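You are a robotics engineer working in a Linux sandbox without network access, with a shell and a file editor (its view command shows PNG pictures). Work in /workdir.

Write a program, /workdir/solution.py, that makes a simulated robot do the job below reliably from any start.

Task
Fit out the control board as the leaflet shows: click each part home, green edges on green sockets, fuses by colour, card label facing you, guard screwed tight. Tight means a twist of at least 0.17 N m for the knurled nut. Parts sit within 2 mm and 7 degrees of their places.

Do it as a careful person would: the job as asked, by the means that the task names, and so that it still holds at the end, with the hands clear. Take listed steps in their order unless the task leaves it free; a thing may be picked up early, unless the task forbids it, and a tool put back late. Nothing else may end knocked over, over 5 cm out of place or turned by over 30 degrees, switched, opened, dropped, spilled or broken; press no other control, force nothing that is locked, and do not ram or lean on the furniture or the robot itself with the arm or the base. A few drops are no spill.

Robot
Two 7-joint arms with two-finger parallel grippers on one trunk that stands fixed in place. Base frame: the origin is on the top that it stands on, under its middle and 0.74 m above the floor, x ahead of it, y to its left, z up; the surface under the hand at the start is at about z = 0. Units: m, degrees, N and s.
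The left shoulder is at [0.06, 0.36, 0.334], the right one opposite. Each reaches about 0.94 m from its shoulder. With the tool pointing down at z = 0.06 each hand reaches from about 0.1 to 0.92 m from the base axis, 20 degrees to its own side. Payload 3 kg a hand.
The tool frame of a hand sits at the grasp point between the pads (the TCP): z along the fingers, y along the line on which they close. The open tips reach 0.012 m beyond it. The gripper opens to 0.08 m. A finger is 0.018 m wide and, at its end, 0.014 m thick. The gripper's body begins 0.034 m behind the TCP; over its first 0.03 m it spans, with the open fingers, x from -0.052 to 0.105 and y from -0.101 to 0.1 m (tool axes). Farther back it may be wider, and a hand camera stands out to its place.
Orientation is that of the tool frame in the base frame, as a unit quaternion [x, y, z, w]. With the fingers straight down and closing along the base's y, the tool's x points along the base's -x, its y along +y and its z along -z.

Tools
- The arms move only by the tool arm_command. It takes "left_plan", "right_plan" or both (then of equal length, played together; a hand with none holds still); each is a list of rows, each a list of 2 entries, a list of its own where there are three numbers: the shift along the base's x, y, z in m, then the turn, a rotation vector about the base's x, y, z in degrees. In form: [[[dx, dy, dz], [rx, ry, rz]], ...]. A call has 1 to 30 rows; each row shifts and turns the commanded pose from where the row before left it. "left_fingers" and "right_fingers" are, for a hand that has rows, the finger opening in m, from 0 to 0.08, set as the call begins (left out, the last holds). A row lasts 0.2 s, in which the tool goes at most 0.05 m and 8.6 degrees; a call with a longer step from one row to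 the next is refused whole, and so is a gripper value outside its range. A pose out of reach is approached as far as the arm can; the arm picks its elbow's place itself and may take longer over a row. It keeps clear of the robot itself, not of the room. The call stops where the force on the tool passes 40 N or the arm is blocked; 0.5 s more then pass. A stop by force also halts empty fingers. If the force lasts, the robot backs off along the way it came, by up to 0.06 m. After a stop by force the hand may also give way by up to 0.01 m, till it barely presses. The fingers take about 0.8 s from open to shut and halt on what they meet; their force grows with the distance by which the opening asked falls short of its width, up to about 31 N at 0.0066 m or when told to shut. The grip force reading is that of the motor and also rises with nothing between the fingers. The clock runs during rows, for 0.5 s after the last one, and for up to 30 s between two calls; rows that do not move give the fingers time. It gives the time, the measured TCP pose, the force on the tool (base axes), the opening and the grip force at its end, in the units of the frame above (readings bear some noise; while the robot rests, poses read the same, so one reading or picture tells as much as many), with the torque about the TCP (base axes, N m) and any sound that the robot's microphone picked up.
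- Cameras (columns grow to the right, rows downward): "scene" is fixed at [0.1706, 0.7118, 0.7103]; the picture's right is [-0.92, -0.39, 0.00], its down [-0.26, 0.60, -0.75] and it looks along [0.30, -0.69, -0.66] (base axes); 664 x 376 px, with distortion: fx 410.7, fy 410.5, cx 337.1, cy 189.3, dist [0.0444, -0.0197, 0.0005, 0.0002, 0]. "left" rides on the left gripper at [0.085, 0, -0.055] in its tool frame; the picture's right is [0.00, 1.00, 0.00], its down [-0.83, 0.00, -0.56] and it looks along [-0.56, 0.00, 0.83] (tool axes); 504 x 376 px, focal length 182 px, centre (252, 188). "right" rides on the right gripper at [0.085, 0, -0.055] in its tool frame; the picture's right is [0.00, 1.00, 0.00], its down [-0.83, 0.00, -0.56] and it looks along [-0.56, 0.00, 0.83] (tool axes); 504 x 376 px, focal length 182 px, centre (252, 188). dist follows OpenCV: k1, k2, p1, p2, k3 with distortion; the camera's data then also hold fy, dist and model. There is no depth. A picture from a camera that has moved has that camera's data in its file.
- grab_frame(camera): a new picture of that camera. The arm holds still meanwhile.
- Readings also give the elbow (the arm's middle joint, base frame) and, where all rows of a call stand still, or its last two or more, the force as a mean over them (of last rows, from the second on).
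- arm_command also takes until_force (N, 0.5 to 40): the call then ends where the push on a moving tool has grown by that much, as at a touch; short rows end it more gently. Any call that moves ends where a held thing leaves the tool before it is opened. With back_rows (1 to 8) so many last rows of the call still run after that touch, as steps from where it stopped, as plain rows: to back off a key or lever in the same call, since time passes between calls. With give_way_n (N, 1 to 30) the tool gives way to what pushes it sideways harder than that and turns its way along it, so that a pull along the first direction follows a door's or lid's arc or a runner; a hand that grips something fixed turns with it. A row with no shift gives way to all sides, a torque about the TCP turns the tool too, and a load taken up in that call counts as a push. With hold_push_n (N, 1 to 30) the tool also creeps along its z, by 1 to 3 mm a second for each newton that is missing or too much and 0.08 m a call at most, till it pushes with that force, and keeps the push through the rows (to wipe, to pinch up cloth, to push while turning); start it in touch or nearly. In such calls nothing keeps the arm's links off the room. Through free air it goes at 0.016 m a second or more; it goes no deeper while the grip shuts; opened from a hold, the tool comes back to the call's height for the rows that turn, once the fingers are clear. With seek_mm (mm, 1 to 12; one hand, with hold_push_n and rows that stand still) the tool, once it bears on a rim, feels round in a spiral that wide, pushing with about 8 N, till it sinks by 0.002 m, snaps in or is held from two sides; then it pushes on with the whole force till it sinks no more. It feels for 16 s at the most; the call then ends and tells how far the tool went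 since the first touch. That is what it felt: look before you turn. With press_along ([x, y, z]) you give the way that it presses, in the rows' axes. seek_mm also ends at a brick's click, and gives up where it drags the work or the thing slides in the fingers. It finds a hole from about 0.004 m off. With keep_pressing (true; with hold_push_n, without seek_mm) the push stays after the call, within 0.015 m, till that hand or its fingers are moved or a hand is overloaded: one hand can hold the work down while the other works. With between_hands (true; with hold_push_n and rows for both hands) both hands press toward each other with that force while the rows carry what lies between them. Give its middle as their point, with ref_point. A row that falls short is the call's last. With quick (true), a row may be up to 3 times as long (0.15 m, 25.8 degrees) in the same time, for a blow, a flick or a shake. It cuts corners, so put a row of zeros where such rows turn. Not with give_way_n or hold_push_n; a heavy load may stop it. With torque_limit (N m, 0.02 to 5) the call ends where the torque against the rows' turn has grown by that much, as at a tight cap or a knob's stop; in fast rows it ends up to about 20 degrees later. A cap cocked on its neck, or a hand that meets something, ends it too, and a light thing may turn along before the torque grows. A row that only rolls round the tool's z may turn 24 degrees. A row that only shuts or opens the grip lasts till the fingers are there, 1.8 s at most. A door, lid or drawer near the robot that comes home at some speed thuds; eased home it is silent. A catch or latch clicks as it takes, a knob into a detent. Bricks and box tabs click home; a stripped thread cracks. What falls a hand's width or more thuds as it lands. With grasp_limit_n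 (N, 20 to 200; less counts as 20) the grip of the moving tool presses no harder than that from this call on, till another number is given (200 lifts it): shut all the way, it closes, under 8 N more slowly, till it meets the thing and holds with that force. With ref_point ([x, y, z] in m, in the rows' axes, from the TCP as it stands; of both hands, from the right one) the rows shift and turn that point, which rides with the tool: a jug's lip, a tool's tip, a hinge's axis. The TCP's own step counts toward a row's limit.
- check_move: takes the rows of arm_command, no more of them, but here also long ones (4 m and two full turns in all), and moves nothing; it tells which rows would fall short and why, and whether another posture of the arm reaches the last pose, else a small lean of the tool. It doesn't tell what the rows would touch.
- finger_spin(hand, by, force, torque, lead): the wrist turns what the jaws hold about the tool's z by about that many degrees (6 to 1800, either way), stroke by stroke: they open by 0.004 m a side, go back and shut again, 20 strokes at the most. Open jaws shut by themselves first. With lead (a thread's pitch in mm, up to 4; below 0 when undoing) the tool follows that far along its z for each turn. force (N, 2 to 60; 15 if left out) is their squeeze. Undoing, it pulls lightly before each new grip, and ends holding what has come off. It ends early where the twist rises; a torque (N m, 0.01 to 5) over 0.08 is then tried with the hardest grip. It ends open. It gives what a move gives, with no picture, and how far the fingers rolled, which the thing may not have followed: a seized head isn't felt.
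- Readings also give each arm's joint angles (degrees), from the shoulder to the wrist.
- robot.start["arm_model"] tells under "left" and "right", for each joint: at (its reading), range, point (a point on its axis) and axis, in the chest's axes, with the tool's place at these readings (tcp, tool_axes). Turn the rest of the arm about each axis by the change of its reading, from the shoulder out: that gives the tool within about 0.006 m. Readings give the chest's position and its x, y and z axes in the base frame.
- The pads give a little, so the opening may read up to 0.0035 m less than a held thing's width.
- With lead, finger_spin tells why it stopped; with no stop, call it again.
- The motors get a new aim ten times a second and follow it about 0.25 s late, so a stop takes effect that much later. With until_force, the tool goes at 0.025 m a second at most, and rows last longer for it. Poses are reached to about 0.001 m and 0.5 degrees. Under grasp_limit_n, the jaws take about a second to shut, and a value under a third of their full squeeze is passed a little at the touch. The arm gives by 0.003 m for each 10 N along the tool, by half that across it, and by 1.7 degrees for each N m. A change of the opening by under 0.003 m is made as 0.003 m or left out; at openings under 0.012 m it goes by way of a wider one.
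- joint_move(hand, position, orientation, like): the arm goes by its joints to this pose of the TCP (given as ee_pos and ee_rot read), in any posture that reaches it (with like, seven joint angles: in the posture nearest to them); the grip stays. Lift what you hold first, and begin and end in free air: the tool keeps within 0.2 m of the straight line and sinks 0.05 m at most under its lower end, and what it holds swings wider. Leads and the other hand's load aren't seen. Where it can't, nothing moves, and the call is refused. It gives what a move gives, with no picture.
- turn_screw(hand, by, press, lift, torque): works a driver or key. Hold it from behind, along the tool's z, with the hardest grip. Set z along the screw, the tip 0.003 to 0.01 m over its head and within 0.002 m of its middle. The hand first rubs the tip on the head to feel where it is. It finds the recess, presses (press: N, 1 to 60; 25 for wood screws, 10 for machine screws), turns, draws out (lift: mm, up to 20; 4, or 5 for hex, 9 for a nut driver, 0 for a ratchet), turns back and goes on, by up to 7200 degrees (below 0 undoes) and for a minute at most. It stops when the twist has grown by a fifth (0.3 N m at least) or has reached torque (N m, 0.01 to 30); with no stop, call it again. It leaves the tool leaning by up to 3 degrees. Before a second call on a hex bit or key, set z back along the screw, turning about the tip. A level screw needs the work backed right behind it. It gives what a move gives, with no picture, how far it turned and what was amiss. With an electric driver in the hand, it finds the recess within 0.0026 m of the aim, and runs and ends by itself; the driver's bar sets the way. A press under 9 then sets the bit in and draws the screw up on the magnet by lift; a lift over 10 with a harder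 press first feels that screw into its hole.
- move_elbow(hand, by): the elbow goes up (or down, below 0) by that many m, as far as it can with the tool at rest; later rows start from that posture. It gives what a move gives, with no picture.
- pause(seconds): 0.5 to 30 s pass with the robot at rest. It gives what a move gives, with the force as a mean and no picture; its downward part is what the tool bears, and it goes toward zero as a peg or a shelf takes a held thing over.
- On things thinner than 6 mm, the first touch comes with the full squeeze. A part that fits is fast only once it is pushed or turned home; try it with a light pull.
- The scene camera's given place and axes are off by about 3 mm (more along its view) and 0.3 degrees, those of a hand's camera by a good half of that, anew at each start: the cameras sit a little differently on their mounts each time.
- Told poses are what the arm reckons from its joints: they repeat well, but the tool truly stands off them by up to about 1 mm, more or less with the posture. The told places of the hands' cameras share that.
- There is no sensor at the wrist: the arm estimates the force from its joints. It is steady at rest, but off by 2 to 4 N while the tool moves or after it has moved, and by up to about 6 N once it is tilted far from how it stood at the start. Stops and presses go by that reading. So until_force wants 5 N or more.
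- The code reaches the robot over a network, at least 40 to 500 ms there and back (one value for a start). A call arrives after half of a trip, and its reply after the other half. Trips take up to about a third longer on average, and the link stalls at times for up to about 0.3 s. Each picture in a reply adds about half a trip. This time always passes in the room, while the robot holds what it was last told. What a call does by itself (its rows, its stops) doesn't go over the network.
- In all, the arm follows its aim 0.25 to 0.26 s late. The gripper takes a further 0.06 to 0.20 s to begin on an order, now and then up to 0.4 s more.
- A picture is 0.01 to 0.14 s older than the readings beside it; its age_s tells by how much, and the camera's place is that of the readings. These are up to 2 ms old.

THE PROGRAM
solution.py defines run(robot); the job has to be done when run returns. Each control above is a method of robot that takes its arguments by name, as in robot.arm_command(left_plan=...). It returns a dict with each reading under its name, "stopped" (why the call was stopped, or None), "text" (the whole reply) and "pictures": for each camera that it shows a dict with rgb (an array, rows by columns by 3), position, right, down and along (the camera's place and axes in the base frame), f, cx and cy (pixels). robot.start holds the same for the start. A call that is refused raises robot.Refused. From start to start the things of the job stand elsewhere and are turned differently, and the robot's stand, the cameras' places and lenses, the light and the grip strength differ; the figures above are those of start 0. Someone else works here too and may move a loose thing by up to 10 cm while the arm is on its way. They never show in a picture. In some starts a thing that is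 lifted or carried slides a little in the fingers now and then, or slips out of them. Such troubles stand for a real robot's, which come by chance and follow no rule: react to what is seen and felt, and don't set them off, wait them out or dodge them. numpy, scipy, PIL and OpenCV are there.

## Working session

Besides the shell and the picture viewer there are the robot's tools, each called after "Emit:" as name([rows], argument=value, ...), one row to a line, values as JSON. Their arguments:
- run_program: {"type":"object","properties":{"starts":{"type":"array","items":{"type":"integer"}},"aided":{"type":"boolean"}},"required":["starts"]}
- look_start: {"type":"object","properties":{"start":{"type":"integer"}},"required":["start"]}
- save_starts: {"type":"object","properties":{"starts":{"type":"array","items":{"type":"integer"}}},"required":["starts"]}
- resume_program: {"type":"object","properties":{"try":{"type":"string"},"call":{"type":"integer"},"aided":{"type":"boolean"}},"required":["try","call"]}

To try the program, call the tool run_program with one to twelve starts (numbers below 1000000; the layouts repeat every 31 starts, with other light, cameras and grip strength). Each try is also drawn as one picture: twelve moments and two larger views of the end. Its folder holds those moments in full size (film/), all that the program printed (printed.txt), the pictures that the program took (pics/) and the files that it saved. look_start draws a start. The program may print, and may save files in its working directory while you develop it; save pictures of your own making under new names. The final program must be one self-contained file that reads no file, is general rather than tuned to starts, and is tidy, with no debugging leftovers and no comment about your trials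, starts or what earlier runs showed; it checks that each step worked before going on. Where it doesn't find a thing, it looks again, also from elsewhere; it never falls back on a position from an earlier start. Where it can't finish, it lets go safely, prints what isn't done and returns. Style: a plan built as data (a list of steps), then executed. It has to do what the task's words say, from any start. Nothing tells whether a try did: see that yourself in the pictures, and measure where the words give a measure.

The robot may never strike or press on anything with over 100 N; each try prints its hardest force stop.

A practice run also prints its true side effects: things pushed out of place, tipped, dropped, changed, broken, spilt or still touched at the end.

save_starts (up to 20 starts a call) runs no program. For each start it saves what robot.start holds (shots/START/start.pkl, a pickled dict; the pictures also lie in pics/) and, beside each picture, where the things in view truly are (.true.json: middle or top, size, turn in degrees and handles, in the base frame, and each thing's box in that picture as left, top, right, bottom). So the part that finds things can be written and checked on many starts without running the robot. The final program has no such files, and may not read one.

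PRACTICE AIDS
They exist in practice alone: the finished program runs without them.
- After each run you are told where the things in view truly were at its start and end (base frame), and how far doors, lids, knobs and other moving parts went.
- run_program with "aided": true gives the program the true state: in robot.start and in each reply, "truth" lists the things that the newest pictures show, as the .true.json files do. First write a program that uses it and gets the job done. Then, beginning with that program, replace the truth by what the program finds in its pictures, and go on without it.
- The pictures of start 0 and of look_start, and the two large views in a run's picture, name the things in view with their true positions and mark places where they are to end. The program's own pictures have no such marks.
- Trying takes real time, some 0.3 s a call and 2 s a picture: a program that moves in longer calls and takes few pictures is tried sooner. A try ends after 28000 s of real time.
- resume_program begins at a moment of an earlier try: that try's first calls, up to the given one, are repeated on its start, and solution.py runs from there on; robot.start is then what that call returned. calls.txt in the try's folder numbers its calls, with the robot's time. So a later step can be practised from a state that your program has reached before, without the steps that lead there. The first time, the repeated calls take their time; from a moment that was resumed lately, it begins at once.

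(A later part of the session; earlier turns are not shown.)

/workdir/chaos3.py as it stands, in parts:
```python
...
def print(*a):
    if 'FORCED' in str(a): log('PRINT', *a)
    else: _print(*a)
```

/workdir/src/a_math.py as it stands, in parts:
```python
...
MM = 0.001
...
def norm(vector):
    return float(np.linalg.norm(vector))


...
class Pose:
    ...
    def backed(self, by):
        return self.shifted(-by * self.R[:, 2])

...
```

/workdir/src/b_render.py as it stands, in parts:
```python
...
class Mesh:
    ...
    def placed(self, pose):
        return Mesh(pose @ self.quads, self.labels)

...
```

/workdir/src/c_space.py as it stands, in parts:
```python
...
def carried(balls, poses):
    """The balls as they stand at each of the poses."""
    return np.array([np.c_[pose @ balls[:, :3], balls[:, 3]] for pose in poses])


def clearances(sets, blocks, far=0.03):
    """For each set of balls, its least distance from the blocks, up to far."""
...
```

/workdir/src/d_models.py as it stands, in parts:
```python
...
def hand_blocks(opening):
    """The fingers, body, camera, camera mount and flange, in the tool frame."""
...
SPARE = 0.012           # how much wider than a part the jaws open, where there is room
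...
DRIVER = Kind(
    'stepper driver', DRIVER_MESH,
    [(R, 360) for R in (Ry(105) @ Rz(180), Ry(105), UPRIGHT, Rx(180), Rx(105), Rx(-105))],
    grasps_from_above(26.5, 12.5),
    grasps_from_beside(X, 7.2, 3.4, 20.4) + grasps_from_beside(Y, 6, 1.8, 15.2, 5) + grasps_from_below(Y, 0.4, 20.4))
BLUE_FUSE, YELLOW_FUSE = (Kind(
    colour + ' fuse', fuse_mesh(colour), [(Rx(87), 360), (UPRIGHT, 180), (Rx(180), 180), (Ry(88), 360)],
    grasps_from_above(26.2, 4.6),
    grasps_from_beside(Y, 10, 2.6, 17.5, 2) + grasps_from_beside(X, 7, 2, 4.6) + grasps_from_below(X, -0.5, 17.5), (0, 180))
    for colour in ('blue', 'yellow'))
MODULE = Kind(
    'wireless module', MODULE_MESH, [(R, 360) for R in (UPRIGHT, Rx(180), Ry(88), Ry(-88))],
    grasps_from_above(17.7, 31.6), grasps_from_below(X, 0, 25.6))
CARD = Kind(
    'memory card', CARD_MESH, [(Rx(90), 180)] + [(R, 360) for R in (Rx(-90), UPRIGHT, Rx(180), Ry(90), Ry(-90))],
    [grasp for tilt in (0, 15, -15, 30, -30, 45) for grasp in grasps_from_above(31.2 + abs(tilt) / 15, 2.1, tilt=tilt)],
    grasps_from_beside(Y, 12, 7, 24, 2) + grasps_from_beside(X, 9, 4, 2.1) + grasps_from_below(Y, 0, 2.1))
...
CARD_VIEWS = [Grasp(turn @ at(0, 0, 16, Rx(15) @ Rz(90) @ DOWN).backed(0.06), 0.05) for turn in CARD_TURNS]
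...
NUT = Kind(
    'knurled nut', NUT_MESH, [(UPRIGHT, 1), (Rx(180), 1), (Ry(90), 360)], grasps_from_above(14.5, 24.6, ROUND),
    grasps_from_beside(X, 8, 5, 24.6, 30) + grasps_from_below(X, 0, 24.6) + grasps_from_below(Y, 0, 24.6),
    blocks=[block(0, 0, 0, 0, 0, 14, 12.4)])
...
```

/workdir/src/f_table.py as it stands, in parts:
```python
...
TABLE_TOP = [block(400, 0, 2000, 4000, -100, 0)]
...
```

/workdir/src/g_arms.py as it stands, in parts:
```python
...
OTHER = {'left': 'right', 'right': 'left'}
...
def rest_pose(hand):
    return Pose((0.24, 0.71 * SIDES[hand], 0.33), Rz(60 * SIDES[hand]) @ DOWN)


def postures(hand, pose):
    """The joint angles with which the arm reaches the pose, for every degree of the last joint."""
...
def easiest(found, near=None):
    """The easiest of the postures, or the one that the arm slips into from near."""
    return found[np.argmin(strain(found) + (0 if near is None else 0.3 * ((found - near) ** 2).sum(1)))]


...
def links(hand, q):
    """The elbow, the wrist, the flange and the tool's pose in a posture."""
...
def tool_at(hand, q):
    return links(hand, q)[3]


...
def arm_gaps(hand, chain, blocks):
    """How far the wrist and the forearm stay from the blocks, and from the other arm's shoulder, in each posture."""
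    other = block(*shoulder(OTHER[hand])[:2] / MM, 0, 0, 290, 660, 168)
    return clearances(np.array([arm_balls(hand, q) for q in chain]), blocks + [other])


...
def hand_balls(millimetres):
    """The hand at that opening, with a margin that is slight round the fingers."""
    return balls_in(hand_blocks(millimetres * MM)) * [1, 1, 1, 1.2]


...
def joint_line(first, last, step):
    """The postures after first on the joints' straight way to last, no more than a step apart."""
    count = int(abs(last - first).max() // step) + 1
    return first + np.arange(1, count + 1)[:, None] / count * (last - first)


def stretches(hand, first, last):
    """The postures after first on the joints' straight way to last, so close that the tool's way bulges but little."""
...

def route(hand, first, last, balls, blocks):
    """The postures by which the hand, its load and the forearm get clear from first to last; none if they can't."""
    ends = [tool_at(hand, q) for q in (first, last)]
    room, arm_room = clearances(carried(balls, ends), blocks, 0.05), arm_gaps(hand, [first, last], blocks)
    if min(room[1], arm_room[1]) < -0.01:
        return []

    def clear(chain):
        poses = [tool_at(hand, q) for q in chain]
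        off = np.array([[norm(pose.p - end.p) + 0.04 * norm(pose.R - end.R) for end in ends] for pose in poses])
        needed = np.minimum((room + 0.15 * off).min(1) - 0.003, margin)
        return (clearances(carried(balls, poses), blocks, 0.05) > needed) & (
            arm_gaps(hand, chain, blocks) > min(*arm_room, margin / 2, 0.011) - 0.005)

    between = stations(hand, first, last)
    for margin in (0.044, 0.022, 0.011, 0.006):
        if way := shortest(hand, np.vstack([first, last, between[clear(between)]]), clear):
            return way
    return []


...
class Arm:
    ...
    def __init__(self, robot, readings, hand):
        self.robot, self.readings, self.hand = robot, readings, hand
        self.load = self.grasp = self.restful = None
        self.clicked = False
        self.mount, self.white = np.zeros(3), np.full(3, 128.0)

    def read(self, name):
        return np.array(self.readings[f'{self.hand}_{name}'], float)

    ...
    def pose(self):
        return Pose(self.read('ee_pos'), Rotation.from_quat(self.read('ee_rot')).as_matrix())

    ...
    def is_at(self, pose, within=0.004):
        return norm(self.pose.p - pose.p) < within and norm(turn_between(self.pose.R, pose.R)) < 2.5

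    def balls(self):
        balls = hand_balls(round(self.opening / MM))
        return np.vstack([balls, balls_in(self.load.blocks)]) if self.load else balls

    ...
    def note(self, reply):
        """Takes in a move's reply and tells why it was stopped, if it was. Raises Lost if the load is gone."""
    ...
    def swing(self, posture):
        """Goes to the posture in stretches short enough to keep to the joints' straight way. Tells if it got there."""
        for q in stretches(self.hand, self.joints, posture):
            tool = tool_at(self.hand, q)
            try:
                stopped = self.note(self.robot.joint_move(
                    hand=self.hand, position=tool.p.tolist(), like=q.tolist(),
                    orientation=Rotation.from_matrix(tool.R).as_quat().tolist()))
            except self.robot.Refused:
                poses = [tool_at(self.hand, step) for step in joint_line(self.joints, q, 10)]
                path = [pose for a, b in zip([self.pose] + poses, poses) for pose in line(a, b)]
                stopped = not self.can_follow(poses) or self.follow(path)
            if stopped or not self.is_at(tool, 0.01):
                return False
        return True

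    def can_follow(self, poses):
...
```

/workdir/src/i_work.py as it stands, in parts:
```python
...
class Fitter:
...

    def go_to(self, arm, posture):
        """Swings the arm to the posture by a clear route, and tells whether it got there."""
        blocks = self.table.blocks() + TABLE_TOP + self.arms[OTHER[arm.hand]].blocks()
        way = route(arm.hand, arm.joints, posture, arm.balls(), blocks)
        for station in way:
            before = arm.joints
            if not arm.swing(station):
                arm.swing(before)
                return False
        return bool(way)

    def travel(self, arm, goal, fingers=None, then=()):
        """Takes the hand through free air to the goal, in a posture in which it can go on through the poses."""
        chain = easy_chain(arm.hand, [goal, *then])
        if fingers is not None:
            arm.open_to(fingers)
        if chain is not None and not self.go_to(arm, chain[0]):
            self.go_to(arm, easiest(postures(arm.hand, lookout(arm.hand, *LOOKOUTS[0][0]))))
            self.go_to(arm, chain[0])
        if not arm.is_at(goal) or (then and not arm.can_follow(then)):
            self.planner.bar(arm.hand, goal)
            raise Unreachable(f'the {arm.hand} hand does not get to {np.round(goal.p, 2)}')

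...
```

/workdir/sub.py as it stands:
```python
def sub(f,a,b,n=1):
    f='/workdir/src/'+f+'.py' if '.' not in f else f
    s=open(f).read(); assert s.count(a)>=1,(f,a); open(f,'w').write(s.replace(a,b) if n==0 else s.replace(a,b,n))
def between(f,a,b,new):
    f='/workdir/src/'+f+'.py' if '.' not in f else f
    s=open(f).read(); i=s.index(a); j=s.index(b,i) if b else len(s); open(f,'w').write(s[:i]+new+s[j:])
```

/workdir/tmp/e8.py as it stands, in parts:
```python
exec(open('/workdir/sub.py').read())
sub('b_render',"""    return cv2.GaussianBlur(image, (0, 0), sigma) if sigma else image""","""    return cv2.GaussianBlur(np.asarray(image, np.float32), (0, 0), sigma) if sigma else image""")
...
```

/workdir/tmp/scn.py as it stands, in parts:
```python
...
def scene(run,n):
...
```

```bash
cd /workdir && cat sh.sh ev.sh; grep -n "REFUSED" runs/046_start345/log.txt | head -5; grep -c REFUSED runs/04[14-6]*/log.txt; cat tmp/scn.py
```

```text
#!/bin/sh
# sh.sh run from to [width]
awk -v a=$2 -v b=$3 '$1>=a && $1<=b' runs/$1/log.txt | grep -v -E "  found |\. pic|best_way [a-z]+ |recover|fetch|reach_in [lr]" | sed -E "s/^/ /; s/\['stops so far[^]]*\]//; s/ +/ /g; s/arm_c //; s/stopped in //; s/\((left|right) hand\)//; s/the force on the tool changed by as much.*/TOUCH/; s/ cpu [0-9.]+//; s/stepper //g; s/.head pan[^]]*\].,? ?//; s/ T [-0-9.]+//; s/ \[\]//; s/ along=\[0, 0, -1\]//; s/ q( -?[0-9]+){7}//" | cut -d' ' -f2,4- | cut -c1-${4:-150}
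#!/bin/sh
# ev.sh run from to kind
awk -v a=$2 -v b=$3 '$1>=a && $1<=b' runs/$1/log.txt | grep -E "PRINT|DROP|best_way =|found .*$4|look_again =|seen_from =|TRUTH|  load " | grep -v "s1.00$" | sed -E 's/^/ /; s/ +/ /g; s/stepper //g; s/memory //g; s/wireless //; s/ cpu.*//' | cut -d' ' -f2,4- | cut -c1-${5:-170}
1172: 524 1024.7       REFUSED joint_move it found no way there; nothing moved
2124: 951 1778.3       REFUSED joint_move it found no way there; nothing moved
2287:1031 1892.8      REFUSED joint_move it found no way there; nothing moved
2292:1034 1897.5      REFUSED joint_move it found no way there; nothing moved
2297:1037 1899.5      REFUSED joint_move it found no way there; nothing moved
runs/041_start279/log.txt:0
runs/041_start280/log.txt:5
runs/041_start282/log.txt:2
runs/041_start284/log.txt:2
runs/041_start288/log.txt:1
runs/041_start292/log.txt:0
runs/041_start294/log.txt:0
runs/041_start296/log.txt:0
runs/041_start299/log.txt:1
runs/041_start301/log.txt:5
runs/041_start305/log.txt:1
runs/041_start309/log.txt:1
runs/044_start312/log.txt:1
runs/044_start313/log.txt:2
runs/044_start314/log.txt:5
runs/044_start317/log.txt:9
runs/044_start318/log.txt:0
runs/044_start319/log.txt:1
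runs/044_start321/log.txt:0
runs/044_start325/log.txt:0
runs/044_start328/log.txt:3
runs/044_start335/log.txt:0
runs/045_start318/log.txt:0
runs/046_start345/log.txt:41
runs/046_start348/log.txt:10
runs/046_start352/log.txt:1
runs/046_start355/log.txt:1
runs/046_start357/log.txt:1
runs/046_start358/log.txt:1
runs/046_start361/log.txt:2
runs/046_start363/log.txt:3
runs/046_start367/log.txt:2
runs/046_start371/log.txt:1
exec(open('/workdir/tmp/t8.py').read().split("if __name__")[0])
KINDS={k.name:k for k in (DRIVER,BLUE_FUSE,YELLOW_FUSE,MODULE,CARD,GUARD,NUT,BOARD,RACK,LEAFLET)}
def desc(t): return f'{t.kind.name.split()[-1]}{(t.middle*1e3).round().astype(int)} up{t.pose.R[2].round(2)} s{t.share:.2f}'
def wd(w): return w and (round(w.cost),w.hand,desc(w.thing),'meet' if w.meeting else '','aside' if w.aside else '',w.grasp.spare,w.drag)
def scene(run,n):
    g=f'/workdir/tmp/scene_{run}_{n}.pkl'; P=lambda t:t and (t.kind.name,t.pose.p,t.pose.R,t.share); U=lambda t:t and Thing(KINDS[t[0]],Pose(t[1],t[2]),t[3])
    if not os.path.exists(g):
        S=surveys(run); f=f'/workdir/tmp/board{run}.pkl'
        if not os.path.exists(f): b=replay(run,S[0])[0].board; pickle.dump((b.pose.p,b.pose.R),open(f,'wb'))
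        s=min(S,key=lambda s:abs(s['n']-n)); tb,V=replay(run,s,Thing(BOARD,Pose(*pk(f))))
        pickle.dump((s['step'],[P(t) for t in (tb.leaflet,tb.board,tb.rack)],[P(t) for t in tb.loose],[P(t) for t in tb.seated],[(b.pose.p,b.pose.R,b.half,b.radius) for b in tb.clutter]),open(g,'wb'))
    step,big,loose,seated,cl=pk(g); tb=Table(); tb.leaflet,tb.board,tb.rack=map(U,big); tb.loose=list(map(U,loose)); tb.seated=list(map(U,seated)); tb.clutter=[Block(Pose(p,R),h,r) for p,R,h,r in cl]
    return tb,PLAN[step]
```

```bash
cd /workdir && cat runs/04[0-6]*/log.txt runs/03[4-9]*/log.txt | grep REFUSED | cut -c14- | sed 's/^ *//' | sed 's/[0-9.]\+/N/g' | sort | uniq -c | sort -rn | head; cat runs/04[0-6]*/log.txt runs/03[4-9]*/log.txt | grep "\. check" | cut -c14- | sed 's/^ *//' | sed 's/[0-9.]\+/N/g' | cut -c1-260 | sort | uniq -c | sort -rn | head -20
```

```text
    200 REFUSED joint_move it found no way there; nothing moved
     40 N check ["left hand would fall short: row N, N, N (row N: the arm would meet the robot's body; short by N m and N degrees; another posture of the arm reaches the last pose)"]
     15 N check ["left hand would fall short: row N (row N: the arm would meet the robot's body; short by N m and N degrees; another posture of the arm reaches the last pose)"]
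      6 N check ['left hand would fall short: row N (row N: joint N at its end (N is at the shoulder); short by N m and N degrees; another posture of the arm reaches the last pose)']
      3 N check ["right hand would fall short: row N, N (row N: the arm would meet the robot's body; short by N m and N degrees; another posture of the arm reaches the last pose)"]
      3 N check ["right hand would fall short: row N (row N: the arm would meet the robot's body; short by N m and N degrees; another posture of the arm reaches the last pose)"]
      2 N check ['right hand would fall short: row N (row N: the arm would meet the other arm; short by N m and N degrees; no clear posture reaches the last pose from here; it does with the tool turned by [N, N, N] degrees about the base axes)']
      2 N check ['left hand would fall short: row N, N (row N: joint N, N at its end (N is at the shoulder); short by N m and N degrees; another posture of the arm reaches the last pose)']
      2 N check ['left hand would fall short: row N (row N: joint N, N at its end (N is at the shoulder); short by N m and N degrees; another posture of the arm reaches the last pose)']
      2 N check ["left hand would fall short: row N, N (row N: the arm would meet the robot's body; short by N m and N degrees; another posture of the arm reaches the last pose)"]
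      2 N check ["left hand would fall short: row N (row N: the arm would meet the robot's body; short by N m and N degrees; no clear posture reaches the last pose from here; it does with the tool turned by [N, N, N] degrees about the base axes)"]
      1 N check ['right hand would fall short: row N (row N: the arm would meet the other arm; short by N m and N degrees; no clear posture reaches the last pose from here; it does with the tool turned by [N, N, -N] degrees about the base axes)']
      1 N check ['left hand would fall short: row N, N, N, N, N (row N: the arm would meet the other arm; short by N m and N degrees; another posture of the arm reaches the last pose)']
      1 N check ['left hand would fall short: row N, N, N, N (row N: joint N, N at its end (N is at the shoulder); short by N m and N degrees; another posture of the arm reaches the last pose)']
      1 N check ["left hand would fall short: row N, N, N, N (row N: the arm would meet the robot's body; short by N m and N degrees; another posture of the arm reaches the last pose)"]
```

```bash
cd /workdir && awk '$1>=1000 && $1<=1045' runs/046_start345/log.txt | cut -c1-260 | sed -E 's/ +/ /g' | head -90
```

```text
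1000 1850.4 . r joint 0 -> [240.1 -710.8 330.3]y-60 l0,-0 F [2.0, -0.4, 0.6] T -0.05 op 0.04 0.1 q -53 -27 -10 146 -5 61 1 
1000 1850.4 go_to = True cpu 0.1
1000 1850.4 take left memory card[77.2 -152.1 20.8]h-101 up[0. 0. 1.] s0.78 .
1000 1850.4 travel left [80.6 -135.9 94.8]y79 l-15,3 0.0141 .
1001 1851.4 . l arm_c 1 fingers=0.0141 -> [240.2 709.8 329.8]y60 l-0,-0 F [0.8, 0.0, 0.2] T -0.16 op 0.014 0.2 q -52 -27 -10 146 -5 61 2 
1001 1851.4 go_to left .
1002 1853.2 . l joint 0 -> [231.9 665.6 348.6]y58 l-10,2 F [1.0, -0.1, 0.1] T -0.08 op 0.014 0.1 q -68 -30 5 144 6 76 -8 
1003 1855.0 . l joint 0 -> [466.9 436.7 343.4]y-36 l6,13 F [-0.2, 0.9, 1.4] T -0.11 op 0.014 0.1 q -34 -18 25 133 -1 75 -47 
1004 1857.5 . l joint 0 -> [421.0 46.6 334.1]y-133 l16,1 F [0.1, -0.8, 0.8] T -0.15 op 0.014 0.0 q -2 -7 45 122 -7 75 -88 
1005 1859.1 . l joint 0 -> [352.3 -73.1 189.3]y156 l8,-16 F [1.0, -0.8, 1.4] T -0.05 op 0.014 0.1 q 11 12 49 131 -39 47 -116 
1006 1860.6 . l joint 0 -> [80.4 -134.6 95.1]y79 l-14,3 F [0.4, -0.4, 1.1] T 0.01 op 0.014 0.0 q 23 31 54 140 -70 18 -145 
1006 1860.6 go_to = True cpu 0.5
1007 1860.6 look_again left memory card[77.2 -152.1 20.8]h-101 up[0. 0. 1.] s0.78
1008 1860.6 . pic left
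1008 1860.6 look_again = memory card[76.3 -151.7 21.7]h-101 up[0. 0. 1.] s0.78 cpu 0.2
1008 1860.6 TRUTH memory card [0.077, -0.153, 0.021] -101.0 0 err [-0.7 1.3 0.7]
1009 1862.4 . l arm_c 3 -> [78.5 -145.2 61.6]y79 l-15,3 F [1.8, -0.9, 0.5] T -0.11 op 0.014 0.1 q 30 37 46 135 -78 17 -139 
1009 1862.4 reach_in left [76.5 -150.7 37.7]y79 l-15,3 memory card[76.3 -151.7 21.7]h-101 up[0. 0. 1.] s0.78
1010 1866.4 . l arm_c 13 force=6 -> [75.8 -151.1 38.5]y79 l-15,3 F [1.1, -0.2, 0.4] T -0.16 op 0.014 0.2 q 34 41 43 132 -82 18 -135 
1010 1866.4 reach_in = True cpu 0.0
1011 1867.4 . l arm_c 1 fingers=0.0 -> [75.7 -151.0 38.4]y79 l-15,3 F [1.1, -0.2, 0.5] T -0.16 op 0.0016 24.3 q 34 41 43 132 -82 18 -135 
1011 1867.4 take = True cpu 0.7
1012 1869.7 . l arm_c 8 -> [78.7 -135.1 113.0]y79 l-15,3 F [0.2, 0.7, -0.9] T -0.11 op 0.0016 24.2 q 20 29 58 141 -64 19 -149 
1012 1869.7 fetch = left cpu 1.3
1012 1869.7 click_home left memory card
1012 1869.7 set_on left memory card
1012 1869.7 gauge left memory card
1012 1869.7 aim left memory card
1012 1869.7 travel left [184.9 30.5 79.0]y90 l-15,-0
1012 1869.7 go_to left .
1013 1871.4 . l joint 0 -> [199.1 -134.9 173.4]y79 l-15,3 F [0.7, -1.2, 0.3] T -0.08 op 0.0016 24.3 q -9 34 77 139 -53 30 -173 
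1014 1873.3 . l joint 0 -> [184.9 30.9 78.8]y90 l-15,-0 F [2.0, -2.4, 0.2] T -0.05 op 0.0016 23.6 q -22 30 67 159 -98 16 -134 
1014 1873.3 go_to = True cpu 0.1
1016 1873.3 . pic left
1016 1873.3 inspect_load . .
1016 1873.3 load [0.4 0.0 0.3] sw0.0 s0.23
1016 1873.3 TRUTH memory card [0.185, 0.029, 0.062] -90.0 1 err [-0.1 0.5 0.5]
1016 1873.3 aim = [184.5 29.6 47.6]y90 l-15,-0 cpu 1.4
1016 1873.3 lower left [184.0 29.5 47.6]y110 l-14,-5 memory card
1017 1876.1 . l arm_c 3 -> [184.0 28.7 66.3]y110 l-14,-5 F [2.1, 0.1, 0.4] T -0.08 op 0.0016 23.7 q -20 34 67 158 -107 25 -104 
1018 1877.8 . l arm_c 11 force=6 -> [184.1 30.2 60.7]y110 l-14,-5 F [1.8, -1.4, 0.9] T -0.07 op 0.0016 24.3 q -18 35 66 158 -109 26 -103 stopped in row 5 (left hand): the force on the tool changed by as much as was asked 
1019 1879.1 . l arm_c 3 n=6 along=[0, 0, -1] -> [183.8 29.4 60.7]y110 l-14,-5 F [2.6, -0.2, 7.3] T -0.11 op 0.0016 24.2 q -18 35 66 158 -109 26 -103 
1019 1879.1 lower = 0.0131 cpu 0.0
1019 1879.1 gauge = [184.5 30.0 47.0]y90 l-15,-0 cpu 1.4
1019 1879.1 lower left [184.5 30.0 47.0]y90 l-15,-0 memory card
1020 1880.1 . l arm_c 2 -> [183.8 29.3 63.7]y110 l-14,-5 F [1.1, -0.6, -0.5] T -0.12 op 0.0016 24.0 q -19 34 67 158 -108 25 -104 
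1021 1881.3 . l arm_c 3 -> [184.6 29.8 66.4]y90 l-15,0 F [1.6, 0.4, 0.0] T -0.05 op 0.0016 23.9 q -17 32 62 157 -103 16 -130 
1022 1883.9 . l arm_c 12 force=6 -> [185.0 29.6 51.6]y90 l-15,0 F [1.5, -1.0, -0.3] T -0.01 op 0.0016 23.8 q -15 36 59 156 -108 19 -126 stopped in row 10 (left hand): the force on the tool changed by as much as was asked 
1023 1885.1 . l arm_c 3 n=6 along=[0, 0, -1] -> [185.0 29.7 51.3]y90 l-15,0 F [1.4, -3.4, 6.4] T 0.0 op 0.0016 24.2 q -15 36 59 156 -109 19 -126 
1023 1885.1 lower = 0.0043 cpu 0.0
1023 1885.1 set_on = [184.5 30.0 47.0]y90 l-15,-0 cpu 1.4
1023 1885.1 press left [184.5 30.0 47.0]y90 l-15,-0
1024 1886.2 . l arm_c 2 -> [185.2 29.5 50.5]y90 l-16,0 F [2.0, -3.4, 8.7] T -0.01 op 0.0016 24.3 q -15 37 59 156 -110 19 -126 
1025 1887.2 . l arm_c 2 -> [185.2 29.6 48.0]y90 l-15,0 F [0.5, -4.4, 7.8] T 0.05 op 0.0016 24.5 q -15 37 58 156 -110 19 -125 ['heard: snap']
1026 1888.2 . l arm_c 2 -> [185.1 29.4 46.3]y90 l-15,-0 F [0.7, -1.5, 9.4] T 0.06 op 0.0016 23.9 q -14 37 58 155 -111 20 -125 
1027 1889.2 . l arm_c 2 -> [185.0 29.5 46.3]y90 l-15,-0 F [1.2, -1.0, 16.4] T 0.07 op 0.0016 23.9 q -14 37 58 155 -111 20 -125 
1028 1890.1 . l arm_c 1 -> [185.1 29.4 46.3]y90 l-15,-0 F [0.5, -2.2, 2.9] T 0.07 op 0.0016 24.5 q -14 37 58 155 -110 20 -125 
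1028 1890.1 press = True cpu 0.0
1028 1890.1 leave left memory card
1029 1891.3 . l arm_c 1 fingers=0.014 -> [184.6 30.0 45.7]y90 l-15,-0 F [1.4, 0.0, 0.7] T -0.06 op 0.0136 0.0 q -14 37 58 156 -110 20 -125 
1030 1892.8 . l arm_c 4 -> [184.1 29.9 95.6]y90 l-15,-0 F [1.3, -0.9, -0.7] T -0.22 op 0.0136 0.0 q -23 22 70 161 -88 10 -139 
1030 1892.8 carry_out = True cpu 2.7
1030 1892.8 carry_out guard .
1030 1892.8 fetch guard
1030 1892.8 best_way guard
1030 1892.8 best_way = Way(76 right guard[334.7 -112.1 3.4]h78 up[0. 0. 1.] s0.81 w37.6 meet None aside None sp12 drag None) cpu 0.1
1030 1892.8 travel left [240.0 710.0 330.0]y60 l0,-0
1030 1892.8 go_to left .
1031 1892.8 REFUSED joint_move it found no way there; nothing moved
1032 1892.8 . check ["left hand would fall short: row 2, 3, 4 (row 2: the arm would meet the robot's body; short by 0.011 m and 2.0 degrees; another posture of the arm reaches the last pose)"]
1033 1897.5 . l joint 0 -> [184.4 30.0 95.6]y90 l-15,-0 F [-0.4, -1.2, 0.0] T -0.13 op 0.0136 0.1 q -22 21 69 161 -88 9 -139 
1033 1897.5 go_to = False cpu 3.4
1033 1897.5 go_to left .
1034 1897.5 REFUSED joint_move it found no way there; nothing moved
1035 1897.5 . check ["left hand would fall short: row 2, 3, 4 (row 2: the arm would meet the robot's body; short by 0.011 m and 2.0 degrees; another posture of the arm reaches the last pose)"]
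1036 1899.5 . l joint 0 -> [184.0 29.8 95.6]y90 l-15,-0 F [1.0, -1.2, -0.6] T -0.15 op 0.0136 0.0 q -22 20 69 161 -87 8 -139 
1036 1899.5 go_to = False cpu 1.0
1036 1899.5 go_to left .
1037 1899.5 REFUSED joint_move it found no way there; nothing moved
1038 1899.5 . check ["left hand would fall short: row 2, 3, 4 (row 2: the arm would meet the robot's body; short by 0.011 m and 2.0 degrees; another posture of the arm reaches the last pose)"]
1039 1904.1 . l joint 0 -> [184.3 30.0 95.7]y90 l-15,-0 F [1.1, 0.0, -0.4] T -0.18 op 0.0136 0.0 q -21 19 68 161 -87 7 -140 
1039 1904.1 go_to = False cpu 3.4
1039 1904.1 PRINT guard: the left hand does not get to [0.24 0.71 0.33]
1039 1904.1 recover
1039 1904.1 travel left [240.0 710.0 330.0]y60 l0,-0
1039 1904.1 go_to left .
1040 1904.1 REFUSED joint_move it found no way there; nothing moved
1041 1904.1 . check ["left hand would fall short: row 2, 3, 4 (row 2: the arm would meet the robot's body; short by 0.01 m and 3.0 degrees; another posture of the arm reaches the last pose)"]
1042 1908.7 . l joint 0 -> [184.9 29.9 95.6]y90 l-15,-0 F [1.2, -2.1, 1.6] T -0.15 op 0.0136 0.1 q -19 18 66 161 -86 6 -140 
1042 1908.7 go_to = False cpu 3.4
```

```bash
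cd /workdir && cat > tmp/e1.py <<'E'
exec(open('/workdir/sub.py').read())
sub('g_arms','''def route(hand, first, last, balls, blocks):
    """The postures by which the hand, its load and the forearm get clear from first to last; none if they can't."""''','''def route(hand, first, last, balls, blocks, shunned):
    """The postures by which the hand, its load and the forearm get clear from first to last; none if they can't."""''')
sub('g_arms','''        return (clearances(carried(balls, poses), blocks, 0.05) > needed) & (
            arm_gaps(hand, chain, blocks) > min(*arm_room, margin / 2, 0.011) - 0.005)
''','''        return np.all([clearances(carried(balls, poses), blocks, 0.05) > needed,
                       arm_gaps(hand, chain, blocks) > min(*arm_room, margin / 2, 0.011) - 0.005,
                       *[np.linalg.norm(chain - (a + b) / 2, axis=1) > 0.3 * norm(b - a) for a, b in shunned]], 0)
''')
sub('g_arms','''        self.clicked = False
        self.mount''','''        self.clicked = False
        self.shunned = []           # the pairs of postures between which it has not got through
        self.mount''')
sub('g_arms','''            tool = tool_at(self.hand, q)
            try:
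                stopped = self.note(self.robot.joint_move(''','''            before, tool = self.joints, tool_at(self.hand, q)
            try:
                stopped = self.note(self.robot.joint_move(''')
sub('g_arms','''for step in joint_line(self.joints, q, 10)]''','''for step in joint_line(before, q, 10)]''')
sub('g_arms','''            if stopped or not self.is_at(tool, 0.01):
                return False
''','''            if stopped or not self.is_at(tool, 0.01):
                self.shunned.append((before, q))
                return False
''')
between('i_work','    def go_to(','    def travel(','''    def go_to(self, arm, posture):
        """Swings the arm to the posture by a clear route, or another if that one fails, and tells whether it got there."""
        blocks = self.table.blocks() + TABLE_TOP + self.arms[OTHER[arm.hand]].blocks()
        for _ in range(3):
            way = route(arm.hand, arm.joints, posture, arm.balls(), blocks, arm.shunned)
            if not way:
                arm.shunned.clear()
                return False
            for before, station in zip([arm.joints] + way, way):
                if not arm.swing(station):
                    if not arm.is_at(tool_at(arm.hand, before)):
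                        arm.swing(before)
                    break
            else:
                return True
        return False

''')
E
python tmp/e1.py && cat > tmp/x.py <<'E'
exec(open('/workdir/tmp/scn.py').read())
tb,step=scene('046_start345',1000)
q=np.array([-23,22,70,161,-88,10,-139.])
print([np.round(x,3) for x in links('left',q)[:3]])
sh=[]
last=easiest(postures('left',rest_pose('left')))
for i in range(8):
    way=route('left',q,last,hand_balls(14),tb.blocks()+TABLE_TOP,sh)
    if not way: print('none'); break
    s=stretches('left',q,way[0])[0]
    print(len(way),s.round(),tool_at('left',s).p.round(3),[np.round(x,3) for x in links('left',s)[:3]])
    sh.append((q,s))
E
./py tmp/x.py
```

```text
[array([0.223, 0.345, 0.616]), array([0.241, 0.145, 0.279]), array([0.184, 0.081, 0.296])]
4 [ -47.   30.  101.  163.  -75.   32. -144.] [0.2   0.028 0.138] [array([0.217, 0.409, 0.616]), array([0.215, 0.133, 0.337]), array([0.169, 0.057, 0.341])]
4 [ -54.   34.  100.  163.  -64.   19. -186.] [0.215 0.    0.179] [array([0.223, 0.444, 0.604]), array([0.244, 0.155, 0.339]), array([0.222, 0.076, 0.371])]
3 [-41.   7.  65. 160. -48.  40. -85.] [0.351 0.256 0.079] [array([0.163, 0.35 , 0.644]), array([0.322, 0.241, 0.302]), array([0.355, 0.168, 0.267])]
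3 [   2.   -6.   68.  143.  -69.   37. -141.] [ 0.289 -0.088  0.23 ] [array([0.058, 0.284, 0.652]), array([0.184, 0.003, 0.407]), array([ 0.143, -0.068,  0.375])]
4 [ -70.   20.   75.  163.  -18.   45. -138.] [0.289 0.277 0.067] [array([0.179, 0.454, 0.623]), array([0.328, 0.324, 0.284]), array([0.396, 0.284, 0.245])]
5 [ -69.   51.   79.  163.  -77.   24. -154.] [0.318 0.108 0.127] [array([0.227, 0.569, 0.522]), array([0.315, 0.276, 0.276]), array([0.331, 0.198, 0.313])]
2 [  8.  -7.  32. 148. -43.  36. -81.] [0.436 0.101 0.209] [array([0.085, 0.312, 0.656]), array([0.326, 0.133, 0.403]), array([0.351, 0.049, 0.39 ])]
none
```

```bash
cd /workdir && grep -E "\. [lr] joint" runs/0[34]*/log.txt | grep -E "stopped|force|block" | sed -E 's/ +/ /g' | cut -c1-330 | grep -v "left the tool" | tail -20; echo; cat runs/04[0-6]*/log.txt | grep -c "go_to = False"; cat runs/04[0-6]*/log.txt | grep -c "go_to = True"
```

```text
runs/040_start263/log.txt: 151 325.9 . l joint 0 -> [327.8 83.6 70.9]y-84 l12,10 F [4.3, 7.7, 5.8] T 0.06 op 0.0308 2.3 q 5 16 38 147 -18 38 -25 stopped (left hand): the force on the tool passed its limit at 150 N (the readings are from after the stop) 

150
8355
```

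```bash
cd /workdir && for r in 027_start64 035_start244 039_start270 042_start307 046_start348 046_start361; do echo == $r; grep -E "best_way = .*nut.*meet \[" -A0 runs/$r/log.txt | sed -E 's/ +/ /g' | cut -c1-200 | head -4; grep -E "PRINT.*nut" runs/$r/log.txt | sed -E 's/ +/ /g' | cut -c1-120 | head -8; done; grep -lE "best_way = .*nut.*meet \[" runs/*/log.txt
```

```text
== 027_start64
1074 1888.4 best_way = Way(213 right knurled nut[428.1 97.6 7.1]h6 up[ 0. 0. -1.] s0.50 w24.6 meet [440.0 -254.5 130.0]y15 l90,0 aside None) cpu 29.1
1026 1806.3 PRINT left nut: the knurled nut slipped out of the right hand
== 035_start244
 807 1631.2 best_way = Way(210 left knurled nut[434.7 -201.7 7.4]h-7 up[ 0. 0. -1.] s0.62 w24.6 meet [440.0 -225.5 130.0]y-0 l-90,0 aside None) cpu 59.2
 759 1524.7 PRINT left nut: the knurled nut slipped out of the left hand
== 039_start270
1193 2073.0 best_way = Way(301 left knurled nut[150.9 38.4 7.2]h3 up[ 0. 0. -1.] s0.70 w24.6 meet [432.8 172.6 130.0]y120 l-78,-45 aside None) cpu 21.8
1150 2016.1 PRINT left nut: the knurled nut slipped out of the right hand
== 042_start307
1560 3308.8 best_way = Way(213 left knurled nut[288.7 -83.9 7.2]h-5 up[ 0. 0. -1.] s0.51 w24.6 meet [440.0 254.5 130.0]y-30 l-90,0 aside None sp12 drag None) cpu 53.6
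--
1599 3418.4 best_way = Way(229 left knurled nut[360.0 -20.0 7.2]h-61 up[ 0. 0. -1.] s1.00 w24.6 meet [440.0 254.5 130.0]y135 l-90,0 aside None sp12 drag None) cpu 11.6
--
1502 3183.7 PRINT right nut: FORCED
1582 3382.7 PRINT right nut: the right hand did not get hold of the knurled nut
1630 3488.8 PRINT right nut: the right hand did not get hold of the knurled nut
== 046_start348
1442 2590.0 best_way = Way(217 left knurled nut[400.0 -60.0 7.2]h153 up[ 0. 0. -1.] s1.00 w24.6 meet [360.0 -65.5 130.0]y135 l-90,0 aside None sp12 drag None) cpu 0.4
--
1492 2675.8 best_way = Way(227 left knurled nut[340.0 -20.0 7.2]h-53 up[ 0. 0. -1.] s1.00 w24.6 meet [360.0 -65.5 130.0]y-15 l-90,0 aside None sp12 drag None) cpu 11.3
--
1370 2457.5 PRINT right nut: the knurled nut slipped out of the right hand
1471 2636.3 PRINT right nut: the right hand did not get hold of the knurled nut
1629 2937.2 PRINT left nut: FORCED
== 046_start361
1063 1837.3 best_way = Way(287 right knurled nut[281.2 136.2 7.3]h-4 up[ 0. 0. -1.] s0.53 w24.6 meet [440.0 -254.5 200.0]y-45 l90,0 aside None sp12 drag None) cpu 101.2
--
1108 1945.6 best_way = Way(241 right knurled nut[380.0 140.0 7.2]h24 up[ 0. 0. -1.] s1.00 w24.6 meet [440.0 -254.5 200.0]y-150 l90,0 aside None sp12 drag None) cpu 48.1
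--
 897 1567.0 PRINT right nut: FORCED
1089 1910.0 PRINT left nut: the left hand did not get hold of the knurled nut
1135 2026.3 PRINT left nut: the left hand did not get hold of the knurled nut
1183 2140.0 PRINT left nut: the left hand did not get hold of the knurled nut
1227 2243.4 PRINT left nut: the left hand did not get hold of the knurled nut
1268 2338.9 PRINT left nut: the left hand did not get hold of the knurled nut
1310 2443.2 PRINT left nut: the left hand did not get hold of the knurled nut
1329 2474.4 PRINT FAILED left nut
runs/027_start64/log.txt
runs/035_start244/log.txt
runs/039_start270/log.txt
runs/042_start307/log.txt
runs/046_start348/log.txt
runs/046_start361/log.txt
```

```bash
cd /workdir && for x in "027_start64 1074 1105" "035_start244 807 840" "039_start270 1193 1222" "042_start307 1560 1582" "046_start348 1442 1471" "046_start348 1492 1520" "046_start361 1063 1089"; do echo "== $x"; ./sh.sh $x 170 | awk '/pass_on/{p=1} p' | grep -v -E "go_to|joint|travel" | head -14; done
```

```text
== 027_start64 1074 1105
1081 pass_on right Way(213 right knurled nut[428.1 97.6 7.1]h6 up[ 0. 0. -1.] s0.50 w24.6 meet [440.0 -254.5 130.0]y15 l90,0 aside None)
1086 inspect_load .
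1086 load [-0.3 0.1 0.6] sw0.1 s0.40
1086 TRUTH knurled nut [0.44, -0.247, 0.129] -179.0 90 err [0.2 -0.1 0.8]
1087 . l 1 fingers=0.0366 -> [240.4 709.6 330.1]y60 l0,0 F [-2.3, 0.1, -0.6] op 0.037 0.1 
1090 look_at_offer left right
1091 look_at_offer = knurled nut[439.4 -246.6 128.7]h-180 up[-0.26 0.97 -0. ] s0.53
1091 TRUTH knurled nut [0.44, -0.247, 0.129] -179.0 90 err [-0.6 0.4 -0.3]
1092 . l 3 -> [439.0 -222.3 128.7]y90 l-90,0 F [-0.3, -1.0, 1.3] op 0.037 0.1 
1093 . l 9 force=6 -> [440.2 -240.3 128.9]y89 l-90,1 F [-0.9, -0.7, 1.3] op 0.037 0.0 
1094 . l 1 fingers=0.0 -> [440.6 -239.9 128.9]y89 l-90,1 F [-1.2, -1.3, 1.4] op 0.0237 42.9 
1095 . r 1 fingers=0.0366 -> [440.0 -254.2 129.6]y15 l90,-0 F [-0.5, 7.6, -0.7] op 0.0363 0.0 
1096 . r 5 -> [440.4 -314.3 129.4]y15 l90,-0 F [1.3, 8.8, -0.2] op 0.0363 0.1 
1100 pass_on = left
== 035_start244 807 840
815 pass_on left Way(210 left knurled nut[434.7 -201.7 7.4]h-7 up[ 0. 0. -1.] s0.62 w24.6 meet [440.0 -225.5 130.0]y-0 l-90,0 aside None)
820 inspect_load .
820 load [-0.2 -0.0 -0.1] sw0.2 s0.27
820 TRUTH knurled nut [0.44, -0.233, 0.129] 0.0 90 err [0.6 0.7 0.7]
821 . r 1 fingers=0.0366 -> [240.4 -709.8 330.0]y-60 l0,-0 F [0.6, -1.0, -0.3] op 0.0367 0.1 
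824 look_at_offer right left
825 look_at_offer = knurled nut[440.4 -233.7 130.0]h-180 up[-0. -1. 0.] s0.54
825 TRUTH knurled nut [0.44, -0.234, 0.129] 0.0 90 err [0.4 0.3 1.0]
826 . r 3 -> [440.1 -258.8 129.7]y0 l90,-0 F [0.4, -1.0, -2.1] op 0.0367 0.0 
827 . r 9 force=6 -> [441.5 -240.2 129.4]y1 l90,1 F [1.2, -0.7, -2.7] op 0.0367 0.0 
828 . r 1 fingers=0.0 -> [441.5 -240.5 129.6]y1 l90,1 F [1.1, -0.6, -2.3] op 0.0238 29.6 
829 . l 1 fingers=0.0366 -> [440.3 -225.5 129.9]y90 l-90,-0 F [2.9, 1.9, -0.9] op 0.0364 0.2 
830 . l 5 -> [440.1 -165.1 130.9]y90 l-90,-0 F [3.9, 2.7, -1.6] op 0.0364 0.1 
833 pass_on = right
== 039_start270 1193 1222
1202 pass_on left Way(301 left knurled nut[150.9 38.4 7.2]h3 up[ 0. 0. -1.] s0.70 w24.6 meet [432.8 172.6 130.0]y120 l-78,-45 aside None)
1208 inspect_load .
1208 load [-0.4 0.1 -0.7] sw0.2 s0.21
1208 TRUTH knurled nut [0.437, 0.166, 0.129] 30.0 90 err [-0.1 0.5 0.6]
1209 . r 1 fingers=0.0366 -> [239.5 -710.4 329.9]y-60 l0,0 F [-2.0, 1.2, -0.3] op 0.0369 0.2 
1213 look_at_offer right left
1214 look_at_offer = knurled nut[436.9 166.1 129.4]h151 up[ 1. -0. 0.] s0.53
1214 TRUTH knurled nut [0.437, 0.166, 0.129] 30.0 90 err [-0.1 0.1 0.4]
1215 . r 3 -> [449.4 144.0 129.5]y30 l78,45 F [-1.7, 0.5, 1.5] op 0.0369 0.1 
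1216 . r 9 force=6 -> [441.9 159.4 129.9]y30 l78,45 F [-2.0, 0.2, 3.1] op 0.0369 0.1 
1217 . r 1 fingers=0.0 -> [441.8 159.4 129.4]y30 l78,45 F [-2.2, -0.3, 3.0] op 0.0239 35.3 
1218 . l 1 fingers=0.0366 -> [433.4 172.3 130.1]y120 l-78,-45 F [-0.1, 0.0, -2.6] op 0.0369 0.1 
1219 . l 5 -> [402.5 223.9 130.2]y120 l-78,-45 F [-0.1, 1.0, -2.3] op 0.0369 0.0 
1221 pass_on = right
== 042_start307 1560 1582
1567 pass_on left Way(213 left knurled nut[288.7 -83.9 7.2]h-5 up[ 0. 0. -1.] s0.51 w24.6 meet [440.0 254.5 130.0]y-30 l-90,0 aside None sp12 drag None)
1571 inspect_load .
1571 load [-0.0 0.2 0.8] sw0.5 s0.20
1571 TRUTH knurled nut [0.439, 0.246, 0.129] -3.0 91 err [0.7 0.6 0.5]
1572 . r 1 fingers=0.0366 -> [240.1 -710.1 330.0]y-60 l0,0 F [0.8, 0.4, 0.4] op 0.0367 0.0 
1577 seen_from . knurled nut[0.0 0.2 7.9]h0 up[-0.01 -0. 1. ] s0.20
1577 seen_from = knurled nut[438.7 246.0 129.2]h179 up[-0.5 -0.86 -0. ] s0.31
1577 TRUTH knurled nut [0.439, 0.246, 0.13] -3.0 91 err [-0.3 -0.0 -0.8]
1578 . r 3 -> [437.9 221.1 128.5]y-90 l90,-1 F [1.2, 0.0, 0.3] op 0.0367 0.0 
1579 . r 9 force=6 -> [439.1 239.1 128.9]y-91 l91,-2 F [2.2, 0.2, 0.4] op 0.0367 0.1 
1580 . r 1 fingers=0.0 -> [439.3 238.9 128.6]y-90 l90,-2 F [3.1, -0.3, -0.5] op 0.0296 32.1 
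1581 . r 1 fingers=0.0366 -> [439.0 239.2 128.8]y-91 l90,-1 F [2.5, 0.3, -0.5] op 0.0366 0.1 
1582 . r 5 -> [438.1 178.0 129.3]y-91 l90,-2 F [1.8, 0.8, -0.2] op 0.0366 0.1 
1582 PRINT right nut: the right hand did not get hold of the knurled nut
== 046_start348 1442 1471
1456 pass_on left Way(217 left knurled nut[400.0 -60.0 7.2]h153 up[ 0. 0. -1.] s1.00 w24.6 meet [360.0 -65.5 130.0]y135 l-90,0 aside None sp12 drag None)
1461 inspect_load .
1461 load [-0.6 0.1 -0.6] sw0.8 s0.25
1461 TRUTH knurled nut [0.36, -0.073, 0.129] -1.0 90 err [0.0 0.6 0.6]
1467 seen_from . knurled nut[-0.5 0.1 6.6]h0 up[-0.01 -0. 1. ] s0.25
1467 seen_from = knurled nut[358.9 -72.8 129.6]h1 up[0.71 0.71 0.01] s0.59
1467 TRUTH knurled nut [0.36, -0.073, 0.129] 0.0 90 err [-1.1 0.2 0.6]
1468 . r 3 -> [359.0 -97.9 130.0]y90 l89,1 F [-3.9, -2.4, -1.2] op 0.036 0.1 
1469 . r 9 force=6 -> [359.5 -87.6 129.4]y90 l89,1 F [-3.2, -2.7, -0.5] op 0.036 0.0 row 8 : TOUCH
1470 . r 4 force=6 -> [359.1 -85.9 129.5]y90 l89,0 F [-3.7, -1.5, -0.3] op 0.036 0.1 row 4 : TOUCH
1471 . r 4 -> [359.2 -139.9 130.5]y90 l89,1 F [-3.6, -0.2, -0.2] op 0.036 0.0 
1471 PRINT right nut: the right hand did not get hold of the knurled nut
== 046_start348 1492 1520
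1501 pass_on left Way(227 left knurled nut[340.0 -20.0 7.2]h-53 up[ 0. 0. -1.] s1.00 w24.6 meet [360.0 -65.5 130.0]y-15 l-90,0 aside None sp12 drag None)
1505 inspect_load .
1505 load [-1.7 -0.0 -0.6] sw0.5 s0.16
1505 TRUTH knurled nut [0.362, -0.073, 0.131] 177.0 90 err [0.4 0.7 0.1]
1510 seen_from . knurled nut[-1.6 -0.0 6.6]h0 up[-0.01 -0. 1. ] s0.16
1510 seen_from = knurled nut[361.5 -72.8 129.9]h180 up[-0.26 -0.97 0. ] s0.37
1510 TRUTH knurled nut [0.361, -0.073, 0.131] 177.0 90 err [0.5 0.2 -1.1]
1511 . r 3 -> [361.2 -97.6 130.2]y-90 l90,-1 F [-3.9, -3.1, -0.5] op 0.036 0.0 
1512 . r 9 force=6 -> [361.8 -80.3 130.1]y-90 l90,-1 F [-2.2, -3.1, -0.1] op 0.036 0.0 
1513 . r 1 fingers=0.0 -> [361.4 -80.3 130.0]y-90 l90,-1 F [-4.2, -2.8, -0.1] op 0.024 40.2 
1514 . l 1 fingers=0.0366 -> [360.9 -65.8 130.3]y-15 l-90,-0 F [-3.7, 3.7, 1.7] op 0.037 0.1 
1515 . l 5 -> [359.8 -5.1 130.1]y-15 l-90,-0 F [-3.8, 3.0, 0.9] op 0.037 0.1 
1518 pass_on = right
1518 screw_on right right nut
== 046_start361 1063 1089
1073 pass_on right Way(287 right knurled nut[281.2 136.2 7.3]h-4 up[ 0. 0. -1.] s0.53 w24.6 meet [440.0 -254.5 200.0]y-45 l90,0 aside None sp12 drag None)
1079 inspect_load .
1079 load [-0.1 0.1 -1.0] sw0.4 s0.28
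1079 TRUTH knurled nut [0.441, -0.247, 0.2] 179.0 90 err [-1.0 -1.4 0.1]
1085 seen_from . knurled nut[-0.0 0.1 6.2]h-0 up[-0.01 0. 1. ] s0.28
1085 seen_from = knurled nut[441.4 -247.0 199.9]h-179 up[0.71 0.71 0.01] s0.57
1085 TRUTH knurled nut [0.441, -0.246, 0.2] 180.0 90 err [0.4 -1.0 -0.1]
1086 . l 3 -> [440.6 -222.5 199.5]y-90 l-89,-0 F [1.6, 5.9, 4.7] op 0.0369 0.0 
1087 . l 9 force=6 -> [441.7 -231.8 200.3]y-90 l-90,-0 F [1.9, 4.4, 2.8] op 0.0369 0.2 row 8 : TOUCH
1088 . l 5 force=6 -> [442.0 -233.8 200.1]y-90 l-90,-1 F [1.5, 5.2, 3.7] op 0.0369 0.0 row 4 : TOUCH
1089 . l 4 -> [440.6 -179.3 200.8]y-90 l-90,-0 F [1.7, 2.8, 4.4] op 0.0369 0.0 
1089 PRINT left nut: the left hand did not get hold of the knurled nut
```

```bash
cd /workdir && cat > tmp/x.py <<'E'
exec(open('/workdir/tmp/scn.py').read())
for kind in (DRIVER,BLUE_FUSE,MODULE,CARD,NUT):
    print(kind.name)
    for i,first in enumerate(kind.passing):
        out=[]
        for second in kind.fitting+(CARD_VIEWS if kind is CARD else []):
            coming = carried(hand_balls(round(second.opening / MM)), [second.pose.backed(d) for d in (0, 0.01, 0.03)])
            a=clearances(coming, placed(hand_blocks(first.width + SPARE / 2), first.pose)).min()
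            b=clearances(carried(hand_balls(round(second.width/MM)),[second.pose]), placed(hand_blocks(first.width), first.pose)).min()
            if a>-0.003: out.append(f'{a*1e3:.1f}/{b*1e3:.1f}')
            else: out.append('-')
        print(' ',i,' '.join(out))
E
./py tmp/x.py
```

```text
stepper driver
  0 1.4/1.4 1.4/1.4
  1 1.4/1.4 1.4/1.4
  2 5.3/3.5 5.3/3.5
  3 5.3/3.5 5.3/3.5
  4 1.4/1.4 1.4/1.4
  5 1.4/1.4 1.4/1.4
blue fuse
  0 4.6/2.6 4.6/2.6
  1 4.6/2.6 4.6/2.6
  2 2.5/2.5 2.5/2.5
  3 2.5/2.5 2.5/2.5
  4 5.1/2.8 5.1/2.8
  5 5.1/2.8 5.1/2.8
wireless module
  0 15.3/8.6 15.3/8.6
  1 15.3/8.6 15.3/8.6
memory card
  0 5.1/4.9 5.1/4.9 1.6/1.6 1.6/1.6 1.6/1.6 1.6/1.6 -0.1/-0.1 -0.1/-0.1 -0.1/-0.1 -0.1/-0.1 0.7/0.7 0.7/0.7 30.0/30.0 30.0/30.0 24.4/24.4 -
  1 5.1/4.9 5.1/4.9 1.6/1.6 1.6/1.6 1.6/1.6 1.6/1.6 -0.1/-0.1 -0.1/-0.1 -0.1/-0.1 -0.1/-0.1 0.7/0.7 0.7/0.7 30.0/30.0 30.0/30.0 - 24.4/24.4
  2 5.5/5.5 5.5/5.5 2.4/2.4 5.3/5.3 5.3/5.3 - - 5.4/5.4 5.4/5.4 - - 5.9/5.9 7.7/12.5 7.7/12.5 - -
  3 5.5/5.5 5.5/5.5 5.3/5.3 2.4/2.4 - 5.3/5.3 5.4/5.4 - - 5.4/5.4 5.9/5.9 - 7.7/12.5 7.7/12.5 - -
  4 6.5/6.5 6.5/6.5 6.2/6.2 6.2/6.2 6.2/6.2 6.2/6.2 6.4/6.4 6.4/6.4 6.4/6.4 6.4/6.4 6.9/6.9 6.9/6.9 30.0/30.0 30.0/30.0 - -
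  5 6.5/6.5 6.5/6.5 6.2/6.2 6.2/6.2 6.2/6.2 6.2/6.2 6.4/6.4 6.4/6.4 6.4/6.4 6.4/6.4 6.9/6.9 6.9/6.9 30.0/30.0 30.0/30.0 - -
knurled nut
  0 - - - - - 0.3/-2.3 6.2/2.6 0.3/-2.3 - - - - - - - - - 0.3/-2.3 6.2/2.6 0.3/-2.3 - - - -
  1 - - - - - 0.3/-2.3 6.2/2.6 0.3/-2.3 - - - - - - - - - 0.3/-2.3 6.2/2.6 0.3/-2.3 - - - -
  2 12.1/5.6 7.4/1.6 3.1/-2.1 -1.5/-4.2 - - - - - -1.5/-4.2 3.1/-2.1 7.4/1.6 12.1/5.6 7.4/1.6 3.1/-2.1 -1.5/-4.2 - - - - - -1.5/-4.2 3.1/-2.1 7.4/1.6
  3 12.1/5.6 7.4/1.6 3.1/-2.1 -1.5/-4.2 - - - - - -1.5/-4.2 3.1/-2.1 7.4/1.6 12.1/5.6 7.4/1.6 3.1/-2.1 -1.5/-4.2 - - - - - -1.5/-4.2 3.1/-2.1 7.4/1.6
  4 - - - -1.5/-4.2 3.1/-2.1 7.4/1.6 12.1/5.6 7.4/1.6 3.1/-2.1 -1.5/-4.2 - - - - - -1.5/-4.2 3.1/-2.1 7.4/1.6 12.1/5.6 7.4/1.6 3.1/-2.1 -1.5/-4.2 - -
  5 - - - -1.5/-4.2 3.1/-2.1 7.4/1.6 12.1/5.6 7.4/1.6 3.1/-2.1 -1.5/-4.2 - - - - - -1.5/-4.2 3.1/-2.1 7.4/1.6 12.1/5.6 7.4/1.6 3.1/-2.1 -1.5/-4.2 - -
```

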